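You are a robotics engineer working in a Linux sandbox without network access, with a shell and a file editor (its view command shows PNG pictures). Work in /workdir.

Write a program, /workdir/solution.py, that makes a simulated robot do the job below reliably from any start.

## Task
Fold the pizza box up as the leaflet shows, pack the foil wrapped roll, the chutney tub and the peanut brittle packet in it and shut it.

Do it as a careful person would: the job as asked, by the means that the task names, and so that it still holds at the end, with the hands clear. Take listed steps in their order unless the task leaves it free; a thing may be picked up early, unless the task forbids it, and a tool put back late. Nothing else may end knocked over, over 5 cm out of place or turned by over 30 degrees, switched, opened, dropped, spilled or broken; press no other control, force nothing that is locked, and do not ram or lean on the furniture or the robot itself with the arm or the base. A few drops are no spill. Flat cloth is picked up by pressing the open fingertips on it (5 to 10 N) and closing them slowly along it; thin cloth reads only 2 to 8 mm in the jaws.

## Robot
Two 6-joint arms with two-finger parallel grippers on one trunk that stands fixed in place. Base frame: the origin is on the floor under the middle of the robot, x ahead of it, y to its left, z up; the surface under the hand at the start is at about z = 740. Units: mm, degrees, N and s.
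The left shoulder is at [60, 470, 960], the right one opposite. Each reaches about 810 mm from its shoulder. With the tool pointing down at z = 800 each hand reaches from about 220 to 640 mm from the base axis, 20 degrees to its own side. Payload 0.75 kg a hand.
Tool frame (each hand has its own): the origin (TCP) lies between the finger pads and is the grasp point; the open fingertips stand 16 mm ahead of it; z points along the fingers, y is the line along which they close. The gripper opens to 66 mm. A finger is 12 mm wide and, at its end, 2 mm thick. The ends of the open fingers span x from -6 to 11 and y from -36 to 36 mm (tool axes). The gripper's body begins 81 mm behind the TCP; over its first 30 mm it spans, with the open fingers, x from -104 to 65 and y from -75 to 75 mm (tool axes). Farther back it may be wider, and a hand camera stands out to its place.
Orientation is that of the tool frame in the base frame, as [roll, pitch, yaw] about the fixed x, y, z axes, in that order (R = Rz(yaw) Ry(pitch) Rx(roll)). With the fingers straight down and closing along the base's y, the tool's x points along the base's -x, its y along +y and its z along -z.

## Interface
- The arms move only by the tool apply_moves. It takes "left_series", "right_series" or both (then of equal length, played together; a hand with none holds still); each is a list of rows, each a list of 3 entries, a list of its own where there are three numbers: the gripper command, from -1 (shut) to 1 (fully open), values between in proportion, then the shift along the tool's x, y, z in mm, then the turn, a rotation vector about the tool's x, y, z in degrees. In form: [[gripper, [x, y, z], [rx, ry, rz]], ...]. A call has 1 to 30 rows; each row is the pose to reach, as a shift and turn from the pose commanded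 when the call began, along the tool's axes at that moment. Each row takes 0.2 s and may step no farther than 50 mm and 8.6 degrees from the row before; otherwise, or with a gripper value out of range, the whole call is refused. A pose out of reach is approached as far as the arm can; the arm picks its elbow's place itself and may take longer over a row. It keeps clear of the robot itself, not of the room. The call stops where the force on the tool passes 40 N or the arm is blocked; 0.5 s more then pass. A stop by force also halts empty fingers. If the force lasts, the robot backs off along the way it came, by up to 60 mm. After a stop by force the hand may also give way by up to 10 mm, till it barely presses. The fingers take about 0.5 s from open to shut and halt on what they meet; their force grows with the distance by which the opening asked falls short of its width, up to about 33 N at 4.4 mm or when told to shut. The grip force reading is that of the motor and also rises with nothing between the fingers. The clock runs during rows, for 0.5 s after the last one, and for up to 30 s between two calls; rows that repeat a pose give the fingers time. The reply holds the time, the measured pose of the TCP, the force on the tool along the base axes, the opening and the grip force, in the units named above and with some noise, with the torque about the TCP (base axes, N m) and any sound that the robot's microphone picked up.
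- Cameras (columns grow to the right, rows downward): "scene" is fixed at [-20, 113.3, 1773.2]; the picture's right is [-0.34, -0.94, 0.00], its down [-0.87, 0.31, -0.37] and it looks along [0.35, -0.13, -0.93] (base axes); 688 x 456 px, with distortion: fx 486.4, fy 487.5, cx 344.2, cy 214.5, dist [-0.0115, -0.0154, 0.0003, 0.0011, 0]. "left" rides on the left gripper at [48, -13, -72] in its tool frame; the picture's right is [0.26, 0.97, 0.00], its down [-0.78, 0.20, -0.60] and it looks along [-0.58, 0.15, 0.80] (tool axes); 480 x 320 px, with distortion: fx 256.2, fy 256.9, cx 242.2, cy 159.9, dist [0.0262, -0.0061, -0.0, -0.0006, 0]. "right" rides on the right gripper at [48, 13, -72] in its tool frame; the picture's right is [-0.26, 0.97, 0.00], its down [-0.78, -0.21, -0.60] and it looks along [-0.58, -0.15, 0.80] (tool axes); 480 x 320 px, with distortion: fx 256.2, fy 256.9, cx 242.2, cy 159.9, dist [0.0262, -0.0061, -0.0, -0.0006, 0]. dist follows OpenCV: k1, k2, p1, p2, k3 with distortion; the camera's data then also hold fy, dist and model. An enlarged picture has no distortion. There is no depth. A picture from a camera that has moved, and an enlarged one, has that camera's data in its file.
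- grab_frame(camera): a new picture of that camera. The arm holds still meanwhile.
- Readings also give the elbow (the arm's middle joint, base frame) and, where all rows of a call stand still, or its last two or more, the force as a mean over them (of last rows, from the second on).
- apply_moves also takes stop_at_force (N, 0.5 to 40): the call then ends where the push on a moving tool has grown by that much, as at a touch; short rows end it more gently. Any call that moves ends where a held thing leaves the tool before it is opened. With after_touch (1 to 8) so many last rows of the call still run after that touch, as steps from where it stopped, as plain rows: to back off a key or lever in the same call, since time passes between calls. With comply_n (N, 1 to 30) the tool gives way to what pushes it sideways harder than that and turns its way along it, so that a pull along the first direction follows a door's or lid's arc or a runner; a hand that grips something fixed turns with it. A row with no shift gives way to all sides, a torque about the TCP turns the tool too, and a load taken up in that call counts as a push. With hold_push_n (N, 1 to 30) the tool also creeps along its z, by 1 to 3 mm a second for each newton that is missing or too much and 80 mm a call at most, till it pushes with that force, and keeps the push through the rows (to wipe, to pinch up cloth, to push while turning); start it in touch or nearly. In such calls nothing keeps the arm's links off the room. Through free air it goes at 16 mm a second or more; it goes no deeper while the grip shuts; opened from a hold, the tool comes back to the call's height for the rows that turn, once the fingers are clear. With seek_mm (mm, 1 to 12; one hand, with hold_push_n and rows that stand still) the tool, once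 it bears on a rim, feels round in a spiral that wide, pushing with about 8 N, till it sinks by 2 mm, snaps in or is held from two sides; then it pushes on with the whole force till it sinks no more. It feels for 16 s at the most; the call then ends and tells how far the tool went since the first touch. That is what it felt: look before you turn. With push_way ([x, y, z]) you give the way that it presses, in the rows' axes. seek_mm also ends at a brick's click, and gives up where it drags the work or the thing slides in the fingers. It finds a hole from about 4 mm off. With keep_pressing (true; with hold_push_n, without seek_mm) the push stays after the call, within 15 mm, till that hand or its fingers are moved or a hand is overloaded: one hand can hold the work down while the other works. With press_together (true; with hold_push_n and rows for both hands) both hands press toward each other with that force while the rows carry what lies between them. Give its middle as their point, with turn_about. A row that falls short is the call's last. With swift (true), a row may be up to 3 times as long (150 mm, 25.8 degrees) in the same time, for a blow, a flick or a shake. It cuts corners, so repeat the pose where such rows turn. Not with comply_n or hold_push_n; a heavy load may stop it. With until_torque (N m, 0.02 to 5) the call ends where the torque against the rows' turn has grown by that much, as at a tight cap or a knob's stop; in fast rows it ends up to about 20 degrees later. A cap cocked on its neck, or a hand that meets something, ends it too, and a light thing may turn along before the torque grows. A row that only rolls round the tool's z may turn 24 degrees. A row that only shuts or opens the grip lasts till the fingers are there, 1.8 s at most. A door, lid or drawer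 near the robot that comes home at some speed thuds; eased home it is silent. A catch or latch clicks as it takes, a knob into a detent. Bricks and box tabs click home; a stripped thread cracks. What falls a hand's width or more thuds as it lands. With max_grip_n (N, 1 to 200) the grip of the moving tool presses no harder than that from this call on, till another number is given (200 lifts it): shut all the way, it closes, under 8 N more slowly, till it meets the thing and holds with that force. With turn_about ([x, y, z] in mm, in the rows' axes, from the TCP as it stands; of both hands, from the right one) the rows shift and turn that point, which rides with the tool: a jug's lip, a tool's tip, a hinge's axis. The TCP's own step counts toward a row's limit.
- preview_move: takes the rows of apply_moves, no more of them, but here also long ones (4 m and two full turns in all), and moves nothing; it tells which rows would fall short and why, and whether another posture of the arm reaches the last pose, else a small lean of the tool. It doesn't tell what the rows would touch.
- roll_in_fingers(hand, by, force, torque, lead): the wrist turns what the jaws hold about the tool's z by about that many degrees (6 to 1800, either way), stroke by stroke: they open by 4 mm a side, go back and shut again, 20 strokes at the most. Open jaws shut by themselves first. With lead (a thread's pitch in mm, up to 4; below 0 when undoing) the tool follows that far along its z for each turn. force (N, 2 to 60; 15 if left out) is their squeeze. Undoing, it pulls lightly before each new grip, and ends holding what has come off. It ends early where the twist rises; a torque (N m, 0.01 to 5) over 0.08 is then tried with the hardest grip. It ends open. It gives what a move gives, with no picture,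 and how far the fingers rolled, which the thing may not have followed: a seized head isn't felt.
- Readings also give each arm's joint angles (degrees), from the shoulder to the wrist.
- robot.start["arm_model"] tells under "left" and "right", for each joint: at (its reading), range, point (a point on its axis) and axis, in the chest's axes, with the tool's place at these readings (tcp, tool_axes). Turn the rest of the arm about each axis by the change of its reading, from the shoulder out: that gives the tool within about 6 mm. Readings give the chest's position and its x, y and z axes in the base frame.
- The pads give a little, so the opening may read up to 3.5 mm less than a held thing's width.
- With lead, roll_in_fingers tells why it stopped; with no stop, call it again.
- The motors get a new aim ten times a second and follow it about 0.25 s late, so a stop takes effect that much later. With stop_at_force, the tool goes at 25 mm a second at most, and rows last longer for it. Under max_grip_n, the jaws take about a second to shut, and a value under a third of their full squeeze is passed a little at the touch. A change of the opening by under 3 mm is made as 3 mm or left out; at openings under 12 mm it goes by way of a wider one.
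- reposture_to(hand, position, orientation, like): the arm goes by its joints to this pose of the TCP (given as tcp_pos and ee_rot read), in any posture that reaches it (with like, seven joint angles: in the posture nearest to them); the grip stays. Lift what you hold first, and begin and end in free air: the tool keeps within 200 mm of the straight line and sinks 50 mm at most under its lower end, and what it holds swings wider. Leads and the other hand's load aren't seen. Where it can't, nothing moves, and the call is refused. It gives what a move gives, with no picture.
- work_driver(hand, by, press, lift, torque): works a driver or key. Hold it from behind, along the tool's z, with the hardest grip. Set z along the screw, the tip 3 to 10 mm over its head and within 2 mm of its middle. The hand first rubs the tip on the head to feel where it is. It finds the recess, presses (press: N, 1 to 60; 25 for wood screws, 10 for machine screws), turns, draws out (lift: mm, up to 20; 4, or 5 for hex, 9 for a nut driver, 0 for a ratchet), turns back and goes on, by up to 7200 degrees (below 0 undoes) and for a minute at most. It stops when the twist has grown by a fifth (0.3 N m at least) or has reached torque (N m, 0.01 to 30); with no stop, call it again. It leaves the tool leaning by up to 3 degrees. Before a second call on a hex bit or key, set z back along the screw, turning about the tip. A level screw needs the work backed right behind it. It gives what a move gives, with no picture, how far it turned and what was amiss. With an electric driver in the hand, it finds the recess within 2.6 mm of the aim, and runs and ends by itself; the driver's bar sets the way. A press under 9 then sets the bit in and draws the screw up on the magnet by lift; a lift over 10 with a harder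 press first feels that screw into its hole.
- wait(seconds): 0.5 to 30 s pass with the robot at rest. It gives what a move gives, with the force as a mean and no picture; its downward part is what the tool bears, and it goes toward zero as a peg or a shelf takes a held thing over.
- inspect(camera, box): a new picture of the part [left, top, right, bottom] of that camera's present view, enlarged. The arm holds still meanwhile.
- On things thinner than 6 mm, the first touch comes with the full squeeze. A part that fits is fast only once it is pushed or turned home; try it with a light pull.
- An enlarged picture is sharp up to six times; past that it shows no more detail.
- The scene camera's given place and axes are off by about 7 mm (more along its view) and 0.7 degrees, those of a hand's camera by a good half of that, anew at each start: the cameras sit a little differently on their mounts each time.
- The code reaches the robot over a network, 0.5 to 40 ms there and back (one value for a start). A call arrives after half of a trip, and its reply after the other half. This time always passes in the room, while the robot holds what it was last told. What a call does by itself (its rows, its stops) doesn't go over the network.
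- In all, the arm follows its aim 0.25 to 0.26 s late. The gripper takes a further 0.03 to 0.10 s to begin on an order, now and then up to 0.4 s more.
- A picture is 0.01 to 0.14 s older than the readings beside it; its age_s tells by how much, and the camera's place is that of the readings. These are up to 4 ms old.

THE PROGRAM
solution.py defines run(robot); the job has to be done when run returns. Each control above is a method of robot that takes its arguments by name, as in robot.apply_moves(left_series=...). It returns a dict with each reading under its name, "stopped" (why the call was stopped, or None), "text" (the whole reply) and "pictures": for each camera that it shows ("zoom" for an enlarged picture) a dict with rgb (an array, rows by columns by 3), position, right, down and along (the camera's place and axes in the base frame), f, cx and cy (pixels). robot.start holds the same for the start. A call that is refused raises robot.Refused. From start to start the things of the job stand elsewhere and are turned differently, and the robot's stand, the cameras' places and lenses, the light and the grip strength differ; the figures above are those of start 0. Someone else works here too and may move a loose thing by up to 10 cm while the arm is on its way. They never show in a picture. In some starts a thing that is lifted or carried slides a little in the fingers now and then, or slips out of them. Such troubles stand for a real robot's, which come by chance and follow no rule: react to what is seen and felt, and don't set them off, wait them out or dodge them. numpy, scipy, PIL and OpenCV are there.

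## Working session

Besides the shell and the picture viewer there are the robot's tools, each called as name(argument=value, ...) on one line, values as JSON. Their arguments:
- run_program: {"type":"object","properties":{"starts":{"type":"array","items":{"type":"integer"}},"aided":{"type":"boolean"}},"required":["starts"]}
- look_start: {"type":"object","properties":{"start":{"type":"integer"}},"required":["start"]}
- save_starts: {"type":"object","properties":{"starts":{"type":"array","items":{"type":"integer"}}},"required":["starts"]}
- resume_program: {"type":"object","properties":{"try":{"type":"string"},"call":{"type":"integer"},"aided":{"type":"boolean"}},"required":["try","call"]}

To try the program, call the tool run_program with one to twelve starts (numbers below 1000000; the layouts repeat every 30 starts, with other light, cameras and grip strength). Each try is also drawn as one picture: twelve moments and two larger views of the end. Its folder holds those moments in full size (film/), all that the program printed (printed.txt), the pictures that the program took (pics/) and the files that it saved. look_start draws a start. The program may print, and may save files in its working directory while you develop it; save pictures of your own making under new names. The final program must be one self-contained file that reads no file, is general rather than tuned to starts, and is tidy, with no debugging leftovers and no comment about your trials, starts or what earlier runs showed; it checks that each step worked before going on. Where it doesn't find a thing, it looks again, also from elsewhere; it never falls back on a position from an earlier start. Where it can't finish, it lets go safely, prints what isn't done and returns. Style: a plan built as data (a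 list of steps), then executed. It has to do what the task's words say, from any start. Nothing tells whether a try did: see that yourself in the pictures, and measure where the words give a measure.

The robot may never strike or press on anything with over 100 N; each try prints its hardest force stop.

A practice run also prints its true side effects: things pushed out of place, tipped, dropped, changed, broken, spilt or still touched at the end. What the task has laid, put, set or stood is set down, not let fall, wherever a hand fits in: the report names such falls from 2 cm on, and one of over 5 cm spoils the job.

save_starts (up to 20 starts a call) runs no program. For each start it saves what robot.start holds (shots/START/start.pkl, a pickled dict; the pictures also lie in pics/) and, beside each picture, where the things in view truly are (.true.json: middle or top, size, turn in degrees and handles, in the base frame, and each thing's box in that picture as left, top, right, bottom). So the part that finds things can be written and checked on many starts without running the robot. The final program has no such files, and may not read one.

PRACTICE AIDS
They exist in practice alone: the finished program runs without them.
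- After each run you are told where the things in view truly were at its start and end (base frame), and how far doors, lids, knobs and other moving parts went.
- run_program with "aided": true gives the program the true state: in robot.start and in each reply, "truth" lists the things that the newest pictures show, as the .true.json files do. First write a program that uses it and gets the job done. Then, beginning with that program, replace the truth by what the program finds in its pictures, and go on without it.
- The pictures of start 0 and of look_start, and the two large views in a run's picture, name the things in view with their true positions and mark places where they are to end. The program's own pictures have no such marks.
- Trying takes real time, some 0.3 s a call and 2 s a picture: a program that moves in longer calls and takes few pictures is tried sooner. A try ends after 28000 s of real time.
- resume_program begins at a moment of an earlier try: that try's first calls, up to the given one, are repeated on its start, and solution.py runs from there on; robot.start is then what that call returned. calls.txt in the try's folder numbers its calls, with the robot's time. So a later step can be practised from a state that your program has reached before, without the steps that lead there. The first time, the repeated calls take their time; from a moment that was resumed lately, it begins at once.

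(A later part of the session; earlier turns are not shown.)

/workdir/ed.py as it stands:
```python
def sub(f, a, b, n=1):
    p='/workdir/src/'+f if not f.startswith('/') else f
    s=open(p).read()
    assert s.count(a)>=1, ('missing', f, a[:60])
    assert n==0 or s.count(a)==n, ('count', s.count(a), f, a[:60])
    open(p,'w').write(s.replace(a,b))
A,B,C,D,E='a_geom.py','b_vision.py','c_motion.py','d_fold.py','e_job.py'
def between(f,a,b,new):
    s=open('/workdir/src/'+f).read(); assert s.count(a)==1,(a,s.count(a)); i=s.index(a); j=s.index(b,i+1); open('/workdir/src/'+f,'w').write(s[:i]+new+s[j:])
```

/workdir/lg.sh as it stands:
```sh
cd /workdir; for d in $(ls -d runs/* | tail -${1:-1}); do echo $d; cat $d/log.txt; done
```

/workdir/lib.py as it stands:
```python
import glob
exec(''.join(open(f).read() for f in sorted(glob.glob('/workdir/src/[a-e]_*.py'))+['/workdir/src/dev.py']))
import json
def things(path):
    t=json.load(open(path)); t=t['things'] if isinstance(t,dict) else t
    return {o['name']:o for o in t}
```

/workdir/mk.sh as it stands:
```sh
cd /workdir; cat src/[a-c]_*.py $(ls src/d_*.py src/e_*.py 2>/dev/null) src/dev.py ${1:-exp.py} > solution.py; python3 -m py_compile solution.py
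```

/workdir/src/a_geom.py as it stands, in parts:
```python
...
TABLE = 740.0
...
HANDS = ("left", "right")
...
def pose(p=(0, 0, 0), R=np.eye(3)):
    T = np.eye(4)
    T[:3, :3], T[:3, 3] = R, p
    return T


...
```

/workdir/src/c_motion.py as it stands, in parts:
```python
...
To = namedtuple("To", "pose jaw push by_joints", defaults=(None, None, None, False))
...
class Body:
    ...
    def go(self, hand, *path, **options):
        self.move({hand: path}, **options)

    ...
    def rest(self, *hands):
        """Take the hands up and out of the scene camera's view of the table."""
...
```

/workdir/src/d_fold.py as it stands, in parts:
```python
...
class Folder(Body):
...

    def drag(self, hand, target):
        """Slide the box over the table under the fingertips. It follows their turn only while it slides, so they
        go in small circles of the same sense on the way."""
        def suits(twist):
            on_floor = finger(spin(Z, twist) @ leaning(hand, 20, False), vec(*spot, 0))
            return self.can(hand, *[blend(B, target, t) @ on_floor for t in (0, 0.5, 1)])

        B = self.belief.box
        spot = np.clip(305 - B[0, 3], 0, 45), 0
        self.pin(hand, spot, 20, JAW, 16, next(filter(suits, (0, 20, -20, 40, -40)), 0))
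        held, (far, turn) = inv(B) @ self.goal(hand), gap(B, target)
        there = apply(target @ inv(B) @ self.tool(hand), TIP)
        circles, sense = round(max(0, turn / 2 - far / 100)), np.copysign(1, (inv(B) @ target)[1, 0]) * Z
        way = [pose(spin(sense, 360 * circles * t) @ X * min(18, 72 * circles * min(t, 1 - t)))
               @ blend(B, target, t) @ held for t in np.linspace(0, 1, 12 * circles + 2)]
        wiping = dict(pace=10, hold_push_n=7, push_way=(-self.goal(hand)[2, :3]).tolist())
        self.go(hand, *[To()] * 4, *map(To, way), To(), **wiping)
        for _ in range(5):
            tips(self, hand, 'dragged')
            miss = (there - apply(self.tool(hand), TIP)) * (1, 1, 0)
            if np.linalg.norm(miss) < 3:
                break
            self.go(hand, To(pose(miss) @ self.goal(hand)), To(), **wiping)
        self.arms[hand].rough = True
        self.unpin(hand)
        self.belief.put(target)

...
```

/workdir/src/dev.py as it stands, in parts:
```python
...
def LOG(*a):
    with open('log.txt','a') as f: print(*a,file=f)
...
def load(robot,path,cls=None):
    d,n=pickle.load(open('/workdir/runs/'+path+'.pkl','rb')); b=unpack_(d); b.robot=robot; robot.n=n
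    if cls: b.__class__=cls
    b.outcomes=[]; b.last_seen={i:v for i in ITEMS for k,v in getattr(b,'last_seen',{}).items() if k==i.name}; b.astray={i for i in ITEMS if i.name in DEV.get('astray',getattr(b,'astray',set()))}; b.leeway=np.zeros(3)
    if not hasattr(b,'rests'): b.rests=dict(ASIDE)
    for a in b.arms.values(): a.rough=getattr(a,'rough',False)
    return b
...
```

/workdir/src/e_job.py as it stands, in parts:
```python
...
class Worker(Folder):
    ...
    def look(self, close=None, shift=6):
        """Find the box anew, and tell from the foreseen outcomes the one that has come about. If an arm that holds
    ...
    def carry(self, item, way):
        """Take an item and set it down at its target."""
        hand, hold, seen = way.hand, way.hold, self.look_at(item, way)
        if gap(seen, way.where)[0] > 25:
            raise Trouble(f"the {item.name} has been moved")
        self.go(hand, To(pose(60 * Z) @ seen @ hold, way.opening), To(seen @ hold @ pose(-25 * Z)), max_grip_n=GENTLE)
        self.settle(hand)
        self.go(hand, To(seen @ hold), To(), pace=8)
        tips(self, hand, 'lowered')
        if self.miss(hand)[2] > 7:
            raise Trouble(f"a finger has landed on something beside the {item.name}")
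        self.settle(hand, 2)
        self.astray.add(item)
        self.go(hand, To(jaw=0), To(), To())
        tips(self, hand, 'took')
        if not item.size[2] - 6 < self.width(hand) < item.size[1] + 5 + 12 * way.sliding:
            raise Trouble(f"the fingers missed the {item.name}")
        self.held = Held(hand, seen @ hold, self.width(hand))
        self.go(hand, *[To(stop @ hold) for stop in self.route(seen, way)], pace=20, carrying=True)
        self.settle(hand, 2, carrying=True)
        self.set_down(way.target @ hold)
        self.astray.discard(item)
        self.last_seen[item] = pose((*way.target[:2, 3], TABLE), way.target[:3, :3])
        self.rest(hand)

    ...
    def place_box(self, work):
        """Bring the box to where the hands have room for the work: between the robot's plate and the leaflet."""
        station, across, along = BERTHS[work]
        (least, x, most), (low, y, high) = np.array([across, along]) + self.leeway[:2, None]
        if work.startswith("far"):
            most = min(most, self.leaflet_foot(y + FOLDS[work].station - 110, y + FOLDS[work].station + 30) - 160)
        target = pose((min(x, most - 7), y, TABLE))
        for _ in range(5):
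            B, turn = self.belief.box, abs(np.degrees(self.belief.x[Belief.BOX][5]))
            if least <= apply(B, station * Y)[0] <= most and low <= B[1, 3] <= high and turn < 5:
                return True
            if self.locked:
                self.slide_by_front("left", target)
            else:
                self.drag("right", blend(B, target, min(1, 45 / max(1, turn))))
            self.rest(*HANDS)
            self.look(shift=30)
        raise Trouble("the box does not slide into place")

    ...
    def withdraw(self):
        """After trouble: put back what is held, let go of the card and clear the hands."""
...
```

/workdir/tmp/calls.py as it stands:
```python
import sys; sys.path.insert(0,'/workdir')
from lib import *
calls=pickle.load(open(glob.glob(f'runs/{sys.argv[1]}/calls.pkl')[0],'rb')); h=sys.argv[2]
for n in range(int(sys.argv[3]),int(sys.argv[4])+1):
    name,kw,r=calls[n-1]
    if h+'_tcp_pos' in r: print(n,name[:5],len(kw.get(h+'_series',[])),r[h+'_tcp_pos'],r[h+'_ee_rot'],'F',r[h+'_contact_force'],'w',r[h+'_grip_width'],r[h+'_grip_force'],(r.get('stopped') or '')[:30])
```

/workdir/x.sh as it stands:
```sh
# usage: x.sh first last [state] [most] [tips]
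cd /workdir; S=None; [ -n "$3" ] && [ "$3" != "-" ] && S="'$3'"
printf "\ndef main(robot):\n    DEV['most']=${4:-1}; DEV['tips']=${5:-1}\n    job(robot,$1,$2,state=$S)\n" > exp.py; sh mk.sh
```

```bash
cd /workdir; python3 tmp/calls.py 124_start154 right 116 120; python3 tmp/calls.py 124_start154 right 153 157; python3 tmp/calls.py 124_start154 right 166 168;  echo; sed -n '/== 5.1/,/== 5.3/p' runs/124_start157/log.txt | grep -v "^STOP" | cut -c1-110 | head; python3 tmp/calls.py 124_start157 right 66 67; python3 tmp/calls.py 124_start157 right 76 77;  python3 tmp/calls.py 124_start154 right 655 658
```

```text
116 apply 5 [374.3, -58.7, 760.5] [-179.4, -19.3, 102.7] F [-4.8, -3.3, 8.7] w 66.0 0.1 
117 apply 30 [382.7, -71.8, 760.4] [-179.2, -19.3, 99.9] F [7.0, 11.9, 3.6] w 66.0 0.1 
118 apply 25 [371.6, -87.3, 759.8] [-179.5, -19.5, 95.1] F [8.5, 7.9, 7.7] w 65.9 0.0 
119 apply 2 [371.2, -88.4, 759.8] [-179.7, -20.1, 94.5] F [7.3, 9.6, 9.5] w 65.8 0.0 
120 apply 2 [370.3, -90.8, 759.9] [-179.7, -20.3, 94.1] F [8.5, 10.6, 9.4] w 65.8 0.0 
153 apply 5 [372.2, -76.7, 760.3] [-179.2, -19.1, 98.8] F [-6.7, -5.1, 10.0] w 65.9 0.1 
154 apply 30 [371.2, -88.7, 759.8] [-179.5, -19.4, 94.6] F [8.6, 10.1, 4.4] w 65.8 0.1 
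155 apply 1 [371.2, -88.8, 759.7] [-179.6, -19.5, 94.6] F [6.0, 6.2, 8.7] w 65.8 0.0 
156 apply 2 [370.6, -89.7, 759.8] [-179.7, -20.0, 94.0] F [9.5, 9.9, 8.1] w 65.8 0.0 
157 apply 2 [370.0, -91.1, 759.7] [-179.8, -20.2, 93.6] F [8.9, 10.4, 9.3] w 65.8 0.0 
166 apply 5 [372.5, -74.3, 760.2] [-179.4, -19.2, 98.7] F [-0.9, 0.9, 7.5] w 66.0 0.0 
167 apply 30 [371.5, -88.5, 760.1] [-179.4, -19.4, 95.0] F [9.0, 10.5, 4.2] w 65.9 0.0 
168 apply 1 [371.4, -88.5, 759.9] [-179.4, -19.5, 95.0] F [6.4, 7.0, 9.0] w 65.9 0.0 

== 5.1 slide the blank into place (call 61, 110s)
65 pin r 29,-3,3 -36,-4,3 e -3,-4,-3 w 65.9 0.1 | 
TROUBLE 67 stopped in row 12 (right hand): the force on the tool passed its limit at 40 N (the readings are fr
71 look 99 99 394,-173,-24 e2,-3,-0
== 5.2 slide the blank into place (call 71, 142s)
76 pin r 29,-2,3 -36,-3,3 e -3,-2,-3 w 65.9 0.2 | 392,-171,741 -24 t0 
TROUBLE 77 stopped in row 18 (right hand): the force on the tool passed its limit at 40 N (the readings are fr
81 look 99 99 400,-169,-22 e2,-2,-0
== 5.3 slide the blank into place (call 81, 168s)
66 apply 30 [389.4, -184.5, 760.0] [-179.8, -19.7, 63.8] F [-8.3, -5.6, 9.1] w 65.5 0.1 
67 apply 30 [375.9, -181.6, 760.1] [179.8, -20.4, 67.1] F [5.9, 4.1, 0.8] w 65.9 0.0 stopped in row 12 (right hand)
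76 apply 5 [385.9, -177.5, 760.2] [179.9, -20.1, 66.9] F [3.1, 1.7, 5.9] w 65.9 0.2 
77 apply 30 [389.7, -175.7, 760.1] [179.9, -20.3, 69.3] F [5.2, 4.1, 1.8] w 65.9 0.0 stopped in row 18 (right hand)
655 apply 4 [277.4, -185.2, 759.8] [-177.1, -1.7, -85.4] F [0.3, -0.2, 14.6] w 60.1 0.5 
656 apply 6 [274.3, -184.3, 759.2] [-177.5, -2.0, -84.5] F [-9.6, -6.0, 35.6] w 53.0 3.7 
657 apply 1 [274.4, -184.3, 759.3] [-177.4, -2.1, -84.5] F [-7.2, -4.6, 36.7] w 53.0 3.6 
658 apply 3 [272.2, -184.0, 759.4] [-177.5, -2.3, -83.8] F [0.4, 1.5, 4.3] w 48.6 1.3 stopped in row 1 (right hand):
```

```bash
cd /workdir; PYTHONPATH=. python3 - <<'EOF'
from ed import *
sub(D,'''    def drag(self, hand, target):''','''    def drag(self, hand, target, push):''')
sub(D,'''hold_push_n=7, push_way''','''hold_push_n=push, push_way''')
sub(E,'''        for _ in range(5):
            B, turn =''','''        for push in (7, 7, 9, 11, 11):
            B, turn =''')
sub(E,'''min(1, 45 / max(1, turn))))''','''min(1, 45 / max(1, turn))), push)''')
sub(E,'''        self.astray.add(item)
        self.go(hand, To(jaw=0), To(), To())
''','''        self.astray.add(item)
        hold = pose(-18 * abs(hold[2, 1]) * Z) @ hold       # tilted jaws have room to sink as they close
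        self.go(hand, To(seen @ hold, 0), To(), To())
''')
EOF
cat > exp.py <<'EOF'

def main(robot):
    DEV['most']=9; DEV['tips']=1
    w=load(robot,'124_start154/s5_2',Worker)
    for push,y in ((11,-80),(7,-40),(11,-40),(7,-80),(14,-85),(9,-45),(9,-85)):
        LOG('push',push,'to',y)
        try: w.drag('right',pose((375,y,TABLE)),push)
        except Trouble as e: LOG('TROUBLE',e); w.withdraw()
        w.rest(*HANDS); w.look(shift=30)
EOF
sh mk.sh
```

```text
(no output)
```

resume_program(try="124_start154", call=112, aided=true)

```text
start 154: the program ran to its end; ended at 479 s after 76 calls; force stops 3, the hardest at 40 N; side effects: none; picture: runs/125_start154/film.png
truly, at the start (base frame, mm): pizza box middle [395.0, -26.0, 741.0], turned -158.0 degrees; foil wrapped roll middle [476.0, 176.0, 752.0], turned 156.0 degrees; pizza box inside top [396.0, -28.0, 743.0], turned -158.0 degrees; chutney tub middle [561.0, 263.0, 752.0], turned -104.0 degrees; peanut brittle packet middle [408.0, 330.0, 749.0], turned -124.0 degrees; pizza box right side middle [296.0, -66.0, 741.0], turned to -0.0 degrees (shut 90.0, open 0.0); pizza box front wall middle [354.0, 78.0, 741.0], turned to -0.0 degrees (shut 90.0, open 0.0); pizza box right front ear middle [254.0, 39.0, 741.0], turned to -0.0 degrees (shut 90.0, open 0.0); pizza box back wall middle [437.0, -130.0, 741.0], turned to -0.0 degrees (shut 90.0, open 0.0); pizza box right back ear middle [337.0, -169.0, 741.0], turned to 0.0 degrees (shut 90.0, open 0.0); pizza box wall top middle [343.0, 105.0, 741.0], turned to -0.0 degrees (shut 90.0, open 0.0); pizza box left side middle [495.0, 14.0, 741.0], turned to -0.0 degrees (shut 90.0, open 0.0); pizza box inner wall middle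 [332.0, 132.0, 741.0], turned to -0.0 degrees (shut 90.0, open 0.0); pizza box left front ear middle [453.0, 118.0, 741.0], turned to -0.0 degrees (shut 90.0, open 0.0); pizza box left back ear middle [536.0, -90.0, 741.0], turned to 0.0 degrees (shut 90.0, open 0.0); pizza box lid middle [476.0, -230.0, 741.0], turned to 0.0 degrees (shut 90.0, open 0.0)
truly, at the end (base frame, mm): pizza box middle [374.0, -75.0, 742.0], turned -176.0 degrees; foil wrapped roll middle [455.0, 241.0, 752.0], turned -136.0 degrees; pizza box inside top [374.0, -77.0, 743.0], turned -176.0 degrees; chutney tub middle [561.0, 263.0, 752.0], turned -104.0 degrees; peanut brittle packet middle [408.0, 330.0, 749.0], turned -124.0 degrees; pizza box lid flap middle [396.0, -396.0, 742.0], turned to 0.0 degrees (shut 90.0, open 0.0); pizza box right lid wing middle [293.0, -304.0, 742.0], turned to 0.3 degrees (shut 90.0, open 0.0); pizza box lid middle [389.0, -294.0, 741.0], turned to 0.0 degrees (shut 90.0, open 0.0); pizza box left lid wing middle [486.0, -291.0, 742.0], turned to 0.1 degrees (shut 90.0, open 0.0); pizza box right back ear middle [275.0, -194.0, 742.0], turned to 0.9 degrees (shut 90.0, open 0.0)
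truly, parts that move: pizza box right side turns from 90 (shut) to 0 (open) degrees: -0 at the start, -0 to 0.4 on the way, 0.4 at the end; pizza box front wall turns from 90 (shut) to 0 (open) degrees: -0 at the start, -0 to 0.2 on the way, 0.1 at the end; pizza box right front ear turns from 90 (shut) to 0 (open) degrees: -0 at the start, -0 to 0.3 on the way, 0.2 at the end; pizza box back wall turns from 90 (shut) to 0 (open) degrees: -0 at the start, -0 to 0.1 on the way, -0 at the end; pizza box right back ear turns from 90 (shut) to 0 (open) degrees: 0 at the start, 0 to 0.9 on the way, 0.9 at the end; pizza box wall top turns from 90 (shut) to 0 (open) degrees: -0 at the start, -0 to 0.1 on the way, 0.1 at the end; pizza box left side turns from 90 (shut) to 0 (open) degrees: -0 at the start, -0 to 0.6 on the way, 0.6 at the end; pizza box inner wall turns from 90 (shut) to 0 (open) degrees: -0 at the start, -0 to -0 on the way, 0 at the end
```

```bash
cd /workdir; sh lg.sh 1 | grep -vE "pin|dragged" | cut -c1-100
```

```text
runs/125_start154
push 11 to -80
STOP 118 stopped in row 10 (right hand): the force on the tool passed its limit at 40 N (the reading
TROUBLE stopped in row 10 (right hand): the force on the tool passed its limit at 40 N (the readings
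122 look 98 380,-47,8 e3,7,0
push 7 to -40
134 look 11 99 377,-13,7 e2,7,1
push 11 to -40
STOP 139 stopped in row 15 (right hand): the force on the tool passed its limit at 40 N (the reading
TROUBLE stopped in row 15 (right hand): the force on the tool passed its limit at 40 N (the readings
143 look 99 379,-9,6 e3,7,1
push 7 to -80
155 look 98 98 376,-59,6 e3,7,1
push 14 to -85
STOP 160 stopped in row 14 (right hand): the force on the tool passed its limit at 40 N (the reading
TROUBLE stopped in row 14 (right hand): the force on the tool passed its limit at 40 N (the readings
163 look 99 376,-63,5 e3,6,1
push 9 to -45
176 look 98 98 377,-35,5 e3,6,1
push 9 to -85
188 look 98 98 377,-69,5 e3,6,1
END sim 478.7 real 91 cpu 3
```

```bash
cd /workdir; PYTHONPATH=. python3 - <<'EOF'
from ed import *
sub(D,'''    def drag(self, hand, target, push):''','''    def drag(self, hand, target):''')
sub(D,'''hold_push_n=push, push_way''','''hold_push_n=7, push_way''')
sub(E,'''        for push in (7, 7, 9, 11, 11):
            B, turn =''','''        for _ in range(5):
            B, turn =''')
sub(E,'''min(1, 45 / max(1, turn))), push)''','''min(1, 45 / max(1, turn))))''')
EOF
sh x.sh 0 2 - 9 1
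```

```text
(no output)
```

run_program(starts=[155,5,35,65], aided=true)

```text
start 155: the program ran to its end; ended at 201 s after 111 calls; force stops 0; side effects: none; picture: runs/126_start155/film.png
truly, at the start (base frame, mm): pizza box middle [360.0, -133.0, 741.0], turned -157.0 degrees; foil wrapped roll middle [238.0, 164.0, 752.0], turned 86.0 degrees; pizza box inside top [361.0, -135.0, 743.0], turned -157.0 degrees; chutney tub middle [522.0, 68.0, 752.0], turned 86.0 degrees; peanut brittle packet middle [430.0, 229.0, 749.0], turned -8.0 degrees; pizza box back wall middle [405.0, -237.0, 741.0], turned to -0.0 degrees (shut 90.0, open 0.0); pizza box right side middle [262.0, -176.0, 741.0], turned to -0.0 degrees (shut 90.0, open 0.0); pizza box right back ear middle [306.0, -278.0, 741.0], turned to 0.0 degrees (shut 90.0, open 0.0); pizza box left side middle [459.0, -91.0, 741.0], turned to -0.0 degrees (shut 90.0, open 0.0); pizza box left back ear middle [503.0, -194.0, 741.0], turned to 0.0 degrees (shut 90.0, open 0.0); pizza box front wall middle [316.0, -30.0, 741.0], turned to -0.0 degrees (shut 90.0, open 0.0); pizza box lid middle [447.0, -335.0, 741.0], turned to 0.0 degrees (shut 90.0, open 0.0); pizza box wall top middle [305.0, -4.0, 741.0], turned to -0.0 degrees (shut 90.0, open 0.0); pizza box right front ear middle [218.0, -72.0, 741.0], turned to -0.0 degrees (shut 90.0, open 0.0); pizza box right lid wing middle [359.0, -376.0, 741.0], turned to 0.0 degrees (shut 90.0, open 0.0); pizza box left front ear middle [414.0, 12.0, 741.0], turned to -0.0 degrees (shut 90.0, open 0.0)
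truly, at the end (base frame, mm): pizza box middle [360.0, -133.0, 741.0], turned -157.0 degrees; foil wrapped roll middle [238.0, 164.0, 752.0], turned 86.0 degrees; pizza box inside top [361.0, -135.0, 743.0], turned -157.0 degrees; chutney tub middle [522.0, 68.0, 752.0], turned 86.0 degrees; peanut brittle packet middle [430.0, 229.0, 749.0], turned -8.0 degrees; pizza box right lid wing middle [359.0, -376.0, 741.0], turned to 0.0 degrees (shut 90.0, open 0.0); pizza box lid flap middle [487.0, -429.0, 741.0], turned to 0.0 degrees (shut 90.0, open 0.0); pizza box right back ear middle [306.0, -278.0, 741.0], turned to 0.0 degrees (shut 90.0, open 0.0); pizza box lid middle [447.0, -335.0, 741.0], turned to 0.0 degrees (shut 90.0, open 0.0); pizza box back wall middle [405.0, -237.0, 741.0], turned to -0.0 degrees (shut 90.0, open 0.0)
truly, parts that move: pizza box back wall turns from 90 (shut) to 0 (open) degrees: -0 at the start, -0 to -0 on the way, -0 at the end; pizza box right side turns from 90 (shut) to 0 (open) degrees: -0 at the start, -0 to -0 on the way, -0 at the end; pizza box right back ear turns from 90 (shut) to 0 (open) degrees: 0 at the start, 0 to 0 on the way, 0 at the end; pizza box left side turns from 90 (shut) to 0 (open) degrees: -0 at the start, -0 to -0 on the way, -0 at the end; pizza box left back ear turns from 90 (shut) to 0 (open) degrees: 0 at the start, 0 to 0 on the way, 0 at the end; pizza box front wall turns from 90 (shut) to 0 (open) degrees: -0 at the start, -0 to -0 on the way, -0 at the end; pizza box lid turns from 90 (shut) to 0 (open) degrees: 0 at the start, 0 to 0 on the way, 0 at the end; pizza box wall top turns from 90 (shut) to 0 (open) degrees: -0 at the start, -0 to -0 on the way, -0 at the end
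FAILED put the foil wrapped roll out of the way

start 5: the program ran to its end; ended at 73 s after 43 calls; force stops 0; side effects: none; picture: runs/126_start5/film.png
truly, at the start (base frame, mm): pizza box middle [360.0, -133.0, 741.0], turned -157.0 degrees; foil wrapped roll middle [238.0, 164.0, 752.0], turned 86.0 degrees; pizza box inside top [361.0, -135.0, 743.0], turned -157.0 degrees; chutney tub middle [522.0, 68.0, 752.0], turned 86.0 degrees; peanut brittle packet middle [430.0, 229.0, 749.0], turned -8.0 degrees; pizza box back wall middle [405.0, -237.0, 741.0], turned to -0.0 degrees (shut 90.0, open 0.0); pizza box left side middle [459.0, -91.0, 741.0], turned to -0.0 degrees (shut 90.0, open 0.0); pizza box left back ear middle [503.0, -194.0, 741.0], turned to 0.0 degrees (shut 90.0, open 0.0); pizza box right side middle [262.0, -176.0, 741.0], turned to -0.0 degrees (shut 90.0, open 0.0); pizza box front wall middle [316.0, -30.0, 741.0], turned to -0.0 degrees (shut 90.0, open 0.0); pizza box right back ear middle [306.0, -278.0, 741.0], turned to 0.0 degrees (shut 90.0, open 0.0); pizza box left front ear middle [414.0, 12.0, 741.0], turned to -0.0 degrees (shut 90.0, open 0.0); pizza box wall top middle [305.0, -4.0, 741.0], turned to -0.0 degrees (shut 90.0, open 0.0); pizza box right front ear middle [218.0, -72.0, 741.0], turned to -0.0 degrees (shut 90.0, open 0.0); pizza box lid middle [447.0, -335.0, 741.0], turned to 0.0 degrees (shut 90.0, open 0.0); pizza box inner wall middle [293.0, 22.0, 741.0], turned to -0.0 degrees (shut 90.0, open 0.0)
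truly, at the end (base frame, mm): pizza box middle [360.0, -133.0, 741.0], turned -157.0 degrees; foil wrapped roll middle [277.0, 211.0, 752.0], turned -1.0 degrees; pizza box inside top [361.0, -135.0, 743.0], turned -157.0 degrees; chutney tub middle [522.0, 68.0, 752.0], turned 86.0 degrees; peanut brittle packet middle [430.0, 229.0, 749.0], turned -8.0 degrees; pizza box right lid wing middle [359.0, -376.0, 741.0], turned to 0.0 degrees (shut 90.0, open 0.0); pizza box lid flap middle [487.0, -429.0, 741.0], turned to 0.0 degrees (shut 90.0, open 0.0); pizza box right back ear middle [306.0, -278.0, 741.0], turned to 0.0 degrees (shut 90.0, open 0.0); pizza box lid middle [447.0, -335.0, 741.0], turned to 0.0 degrees (shut 90.0, open 0.0); pizza box back wall middle [405.0, -237.0, 741.0], turned to -0.0 degrees (shut 90.0, open 0.0)
truly, parts that move: pizza box back wall turns from 90 (shut) to 0 (open) degrees: -0 at the start, -0 to -0 on the way, -0 at the end; pizza box left side turns from 90 (shut) to 0 (open) degrees: -0 at the start, -0 to -0 on the way, -0 at the end; pizza box left back ear turns from 90 (shut) to 0 (open) degrees: 0 at the start, 0 to 0 on the way, 0 at the end; pizza box right side turns from 90 (shut) to 0 (open) degrees: -0 at the start, -0 to -0 on the way, -0 at the end; pizza box front wall turns from 90 (shut) to 0 (open) degrees: -0 at the start, -0 to -0 on the way, -0 at the end; pizza box right back ear turns from 90 (shut) to 0 (open) degrees: 0 at the start, 0 to 0 on the way, 0 at the end; pizza box left front ear turns from 90 (shut) to 0 (open) degrees: -0 at the start, -0 to -0 on the way, -0 at the end; pizza box wall top turns from 90 (shut) to 0 (open) degrees: -0 at the start, -0 to -0 on the way, -0 at the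 end

start 35: the program ran to its end; ended at 113 s after 60 calls; force stops 0; side effects: none; picture: runs/126_start35/film.png
truly, at the start (base frame, mm): pizza box middle [360.0, -133.0, 741.0], turned -157.0 degrees; foil wrapped roll middle [238.0, 164.0, 752.0], turned 86.0 degrees; pizza box inside top [361.0, -135.0, 743.0], turned -157.0 degrees; chutney tub middle [522.0, 68.0, 752.0], turned 86.0 degrees; peanut brittle packet middle [430.0, 229.0, 749.0], turned -8.0 degrees; pizza box right side middle [262.0, -176.0, 741.0], turned to -0.0 degrees (shut 90.0, open 0.0); pizza box front wall middle [316.0, -30.0, 741.0], turned to -0.0 degrees (shut 90.0, open 0.0); pizza box back wall middle [405.0, -237.0, 741.0], turned to -0.0 degrees (shut 90.0, open 0.0); pizza box right front ear middle [218.0, -72.0, 741.0], turned to -0.0 degrees (shut 90.0, open 0.0); pizza box right back ear middle [306.0, -278.0, 741.0], turned to 0.0 degrees (shut 90.0, open 0.0); pizza box wall top middle [305.0, -4.0, 741.0], turned to -0.0 degrees (shut 90.0, open 0.0); pizza box left side middle [459.0, -91.0, 741.0], turned to -0.0 degrees (shut 90.0, open 0.0); pizza box inner wall middle [293.0, 22.0, 741.0], turned to -0.0 degrees (shut 90.0, open 0.0); pizza box left front ear middle [414.0, 12.0, 741.0], turned to -0.0 degrees (shut 90.0, open 0.0); pizza box left back ear middle [503.0, -194.0, 741.0], turned to 0.0 degrees (shut 90.0, open 0.0); pizza box lid middle [447.0, -335.0, 741.0], turned to 0.0 degrees (shut 90.0, open 0.0)
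truly, at the end (base frame, mm): pizza box middle [360.0, -133.0, 741.0], turned -157.0 degrees; foil wrapped roll middle [271.0, 211.0, 752.0], turned 0.0 degrees; pizza box inside top [361.0, -135.0, 743.0], turned -157.0 degrees; chutney tub middle [522.0, 68.0, 752.0], turned 86.0 degrees; peanut brittle packet middle [430.0, 229.0, 749.0], turned -8.0 degrees; pizza box right lid wing middle [359.0, -376.0, 741.0], turned to 0.0 degrees (shut 90.0, open 0.0); pizza box lid flap middle [487.0, -429.0, 741.0], turned to 0.0 degrees (shut 90.0, open 0.0); pizza box right back ear middle [306.0, -278.0, 741.0], turned to 0.0 degrees (shut 90.0, open 0.0); pizza box lid middle [447.0, -335.0, 741.0], turned to 0.0 degrees (shut 90.0, open 0.0); pizza box back wall middle [405.0, -237.0, 741.0], turned to -0.0 degrees (shut 90.0, open 0.0)
truly, parts that move: pizza box right side turns from 90 (shut) to 0 (open) degrees: -0 at the start, -0 to -0 on the way, -0 at the end; pizza box front wall turns from 90 (shut) to 0 (open) degrees: -0 at the start, -0 to -0 on the way, -0 at the end; pizza box back wall turns from 90 (shut) to 0 (open) degrees: -0 at the start, -0 to -0 on the way, -0 at the end; pizza box right front ear turns from 90 (shut) to 0 (open) degrees: -0 at the start, -0 to -0 on the way, -0 at the end; pizza box right back ear turns from 90 (shut) to 0 (open) degrees: 0 at the start, 0 to 0 on the way, 0 at the end; pizza box wall top turns from 90 (shut) to 0 (open) degrees: -0 at the start, -0 to -0 on the way, -0 at the end; pizza box left side turns from 90 (shut) to 0 (open) degrees: -0 at the start, -0 to -0 on the way, -0 at the end; pizza box inner wall turns from 90 (shut) to 0 (open) degrees: -0 at the start, -0 to -0 on the way, -0 at the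 end

start 65: the program ran to its end; ended at 97 s after 56 calls; force stops 0; side effects: none; picture: runs/126_start65/film.png
truly, at the start (base frame, mm): pizza box middle [360.0, -133.0, 741.0], turned -157.0 degrees; foil wrapped roll middle [238.0, 164.0, 752.0], turned 86.0 degrees; pizza box inside top [361.0, -135.0, 743.0], turned -157.0 degrees; chutney tub middle [522.0, 68.0, 752.0], turned 86.0 degrees; peanut brittle packet middle [430.0, 229.0, 749.0], turned -8.0 degrees; pizza box right side middle [262.0, -176.0, 741.0], turned to -0.0 degrees (shut 90.0, open 0.0); pizza box left front ear middle [414.0, 12.0, 741.0], turned to -0.0 degrees (shut 90.0, open 0.0); pizza box inner wall middle [293.0, 22.0, 741.0], turned to -0.0 degrees (shut 90.0, open 0.0); pizza box wall top middle [305.0, -4.0, 741.0], turned to -0.0 degrees (shut 90.0, open 0.0); pizza box back wall middle [405.0, -237.0, 741.0], turned to -0.0 degrees (shut 90.0, open 0.0); pizza box right back ear middle [306.0, -278.0, 741.0], turned to 0.0 degrees (shut 90.0, open 0.0); pizza box front wall middle [316.0, -30.0, 741.0], turned to -0.0 degrees (shut 90.0, open 0.0); pizza box right front ear middle [218.0, -72.0, 741.0], turned to -0.0 degrees (shut 90.0, open 0.0); pizza box left side middle [459.0, -91.0, 741.0], turned to -0.0 degrees (shut 90.0, open 0.0); pizza box left back ear middle [503.0, -194.0, 741.0], turned to 0.0 degrees (shut 90.0, open 0.0); pizza box lid middle [447.0, -335.0, 741.0], turned to 0.0 degrees (shut 90.0, open 0.0)
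truly, at the end (base frame, mm): pizza box middle [360.0, -133.0, 741.0], turned -157.0 degrees; foil wrapped roll middle [278.0, 211.0, 752.0], turned 0.0 degrees; pizza box inside top [361.0, -135.0, 743.0], turned -157.0 degrees; chutney tub middle [522.0, 68.0, 752.0], turned 86.0 degrees; peanut brittle packet middle [430.0, 229.0, 749.0], turned -8.0 degrees; pizza box right lid wing middle [359.0, -376.0, 741.0], turned to 0.0 degrees (shut 90.0, open 0.0); pizza box lid flap middle [487.0, -429.0, 741.0], turned to 0.0 degrees (shut 90.0, open 0.0); pizza box right back ear middle [306.0, -278.0, 741.0], turned to 0.0 degrees (shut 90.0, open 0.0); pizza box lid middle [447.0, -335.0, 741.0], turned to 0.0 degrees (shut 90.0, open 0.0); pizza box back wall middle [405.0, -237.0, 741.0], turned to -0.0 degrees (shut 90.0, open 0.0)
truly, parts that move: pizza box right side turns from 90 (shut) to 0 (open) degrees: -0 at the start, -0 to -0 on the way, -0 at the end; pizza box left front ear turns from 90 (shut) to 0 (open) degrees: -0 at the start, -0 to -0 on the way, -0 at the end; pizza box inner wall turns from 90 (shut) to 0 (open) degrees: -0 at the start, -0 to -0 on the way, -0 at the end; pizza box wall top turns from 90 (shut) to 0 (open) degrees: -0 at the start, -0 to -0 on the way, -0 at the end; pizza box back wall turns from 90 (shut) to 0 (open) degrees: -0 at the start, -0 to -0 on the way, -0 at the end; pizza box right back ear turns from 90 (shut) to 0 (open) degrees: 0 at the start, 0 to 0 on the way, 0 at the end; pizza box front wall turns from 90 (shut) to 0 (open) degrees: -0 at the start, -0 to -0 on the way, -0 at the end; pizza box right front ear turns from 90 (shut) to 0 (open) degrees: -0 at the start, -0 to -0 on the way, -0 at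 the end
```

```bash
cd /workdir; for d in runs/126_*; do echo $d; sed -n '/== 2.1/,$p' $d/log.txt | cut -c1-100 | grep -v "^STOP\|look"; done
```

```text
runs/126_start155
== 2.1 put the foil wrapped roll out of the way (call 26, 44s)
30 spot f 241,160 d1,2,-1 true 238,164,752
35 lowered l -19,333,16 30,306,5 e 1,0,0 w 57.3 0.1 | 360,-133,741 23 t0 
36 took l -14,331,9 23,311,1 e 0,1,-1 w 42.4 0.1 | 
TROUBLE 36 the fingers missed the foil wrapped roll
== 2.2 put the foil wrapped roll out of the way (call 39, 67s)
43 spot f 241,159 d1,3,-1 true 238,164,752
47 lowered l -20,331,17 29,305,6 e 0,-1,1 w 57.0 0.1 | 
48 took l -15,329,10 21,309,2 e -1,0,0 w 42.0 0.0 | 
TROUBLE 48 the fingers missed the foil wrapped roll
== 2.3 put the foil wrapped roll out of the way (call 51, 90s)
55 spot f 241,159 d1,3,-1 true 238,164,752
59 lowered l -20,331,16 30,305,5 e 0,-1,0 w 57.0 0.0 | 
60 took l -14,329,11 22,310,2 e 0,0,0 w 41.6 0.1 | 
TROUBLE 60 the fingers missed the foil wrapped roll
== 2.4 put the foil wrapped roll out of the way (call 63, 113s)
67 spot f 242,159 d1,2,-1 true 239,164,752
71 lowered l -22,331,17 29,305,5 e -2,-1,1 w 58.7 0.1 | 
72 took l -16,328,11 21,309,2 e -3,0,0 w 42.7 0.0 | 
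TROUBLE 72 the fingers missed the foil wrapped roll
== 2.5 put the foil wrapped roll out of the way (call 75, 135s)
79 spot f 241,159 d2,3,-0 true 238,164,752
81 lowered l -21,333,16 31,306,4 e 0,0,0 w 59.6 0.1 | 
82 took l -16,332,10 23,312,0 e -1,2,-1 w 44.7 0.0 | 
TROUBLE 82 the fingers missed the foil wrapped roll
== 2.6 put the foil wrapped roll out of the way (call 85, 155s)
89 spot f 241,159 d1,3,-1 true 238,164,752
93 lowered l -21,332,16 31,306,5 e 1,-1,0 w 58.7 0.0 | 
94 took l -15,330,11 23,310,2 e 0,0,0 w 43.7 0.0 | 
TROUBLE 94 the fingers missed the foil wrapped roll
== 2.7 put the foil wrapped roll out of the way (call 97, 177s)
101 spot f 241,159 d1,3,-1 true 238,164,752
106 lowered l -21,330,17 29,304,5 e 0,-2,1 w 57.7 0.0 | 
108 took l -14,330,10 22,311,1 e 0,1,-1 w 41.7 0.0 | 
TROUBLE 108 the fingers missed the foil wrapped roll
FAILED put the foil wrapped roll out of the way the fingers missed the foil wrapped roll
END sim 201.1 real 78 cpu 6
runs/126_start35
== 2.1 put the foil wrapped roll out of the way (call 26, 45s)
30 spot f 242,159 d1,2,-0 true 238,164,752
32 lowered l -20,332,16 30,307,4 e 0,0,0 w 56.9 0.1 | 360,-133,741 23 t0 
33 took l -13,329,10 22,311,1 e -1,0,-1 w 41.0 0.1 | 
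TROUBLE 33 the fingers missed the foil wrapped roll
== 2.2 put the foil wrapped roll out of the way (call 36, 66s)
40 spot f 242,159 d1,3,-0 true 238,164,752
42 lowered l -19,332,15 31,306,3 e 0,-1,-1 w 58.1 0.1 | 
43 took l -12,330,10 25,311,1 e 0,0,-1 w 42.1 1.8 | 
TROUBLE 43 the fingers missed the foil wrapped roll
== 2.3 put the foil wrapped roll out of the way (call 46, 87s)
50 spot f 244,158 d1,4,0 true 240,164,752
52 lowered l -18,332,16 34,306,4 e 0,0,0 w 58.9 0.1 | 
53 took l -9,329,9 25,312,1 e 0,2,-2 w 39.4 0.1 | 
55 down l 63,367,10 49,335,2 e 0,0,0 w 36.3 6.7 | 
DONE call 60
END sim 112.8 real 46 cpu 4
runs/126_start5
== 2.1 put the foil wrapped roll out of the way (call 26, 45s)
30 spot f 239,159 d1,3,-0 true 238,164,752
34 lowered l -19,330,17 31,305,5 e 0,-2,1 w 56.9 0.2 | 360,-133,741 23 t0 
36 took l -12,328,9 21,311,1 e -1,0,-1 w 38.9 0.3 | 
38 down l 66,365,11 52,334,3 e -1,0,2 w 34.9 6.0 | 
DONE call 43
END sim 72.7 real 30 cpu 3
runs/126_start65
== 2.1 put the foil wrapped roll out of the way (call 26, 45s)
30 spot f 243,160 d0,2,-1 true 238,164,752
35 lowered l -21,333,18 28,307,6 e 1,0,2 w 57.0 0.0 | 360,-133,741 23 t0 
36 took l -15,331,11 21,312,2 e 0,1,0 w 41.9 0.1 | 
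TROUBLE 36 the fingers missed the foil wrapped roll
== 2.2 put the foil wrapped roll out of the way (call 39, 68s)
43 spot f 244,160 d0,1,-1 true 238,164,752
48 lowered l -23,333,16 27,306,4 e -1,1,0 w 57.4 0.1 | 
49 took l -16,328,11 18,310,3 e -2,0,0 w 39.1 0.2 | 
51 down l 63,366,10 50,334,3 e 0,1,1 w 35.3 6.0 | 
DONE call 56
END sim 96.7 real 40 cpu 4
```

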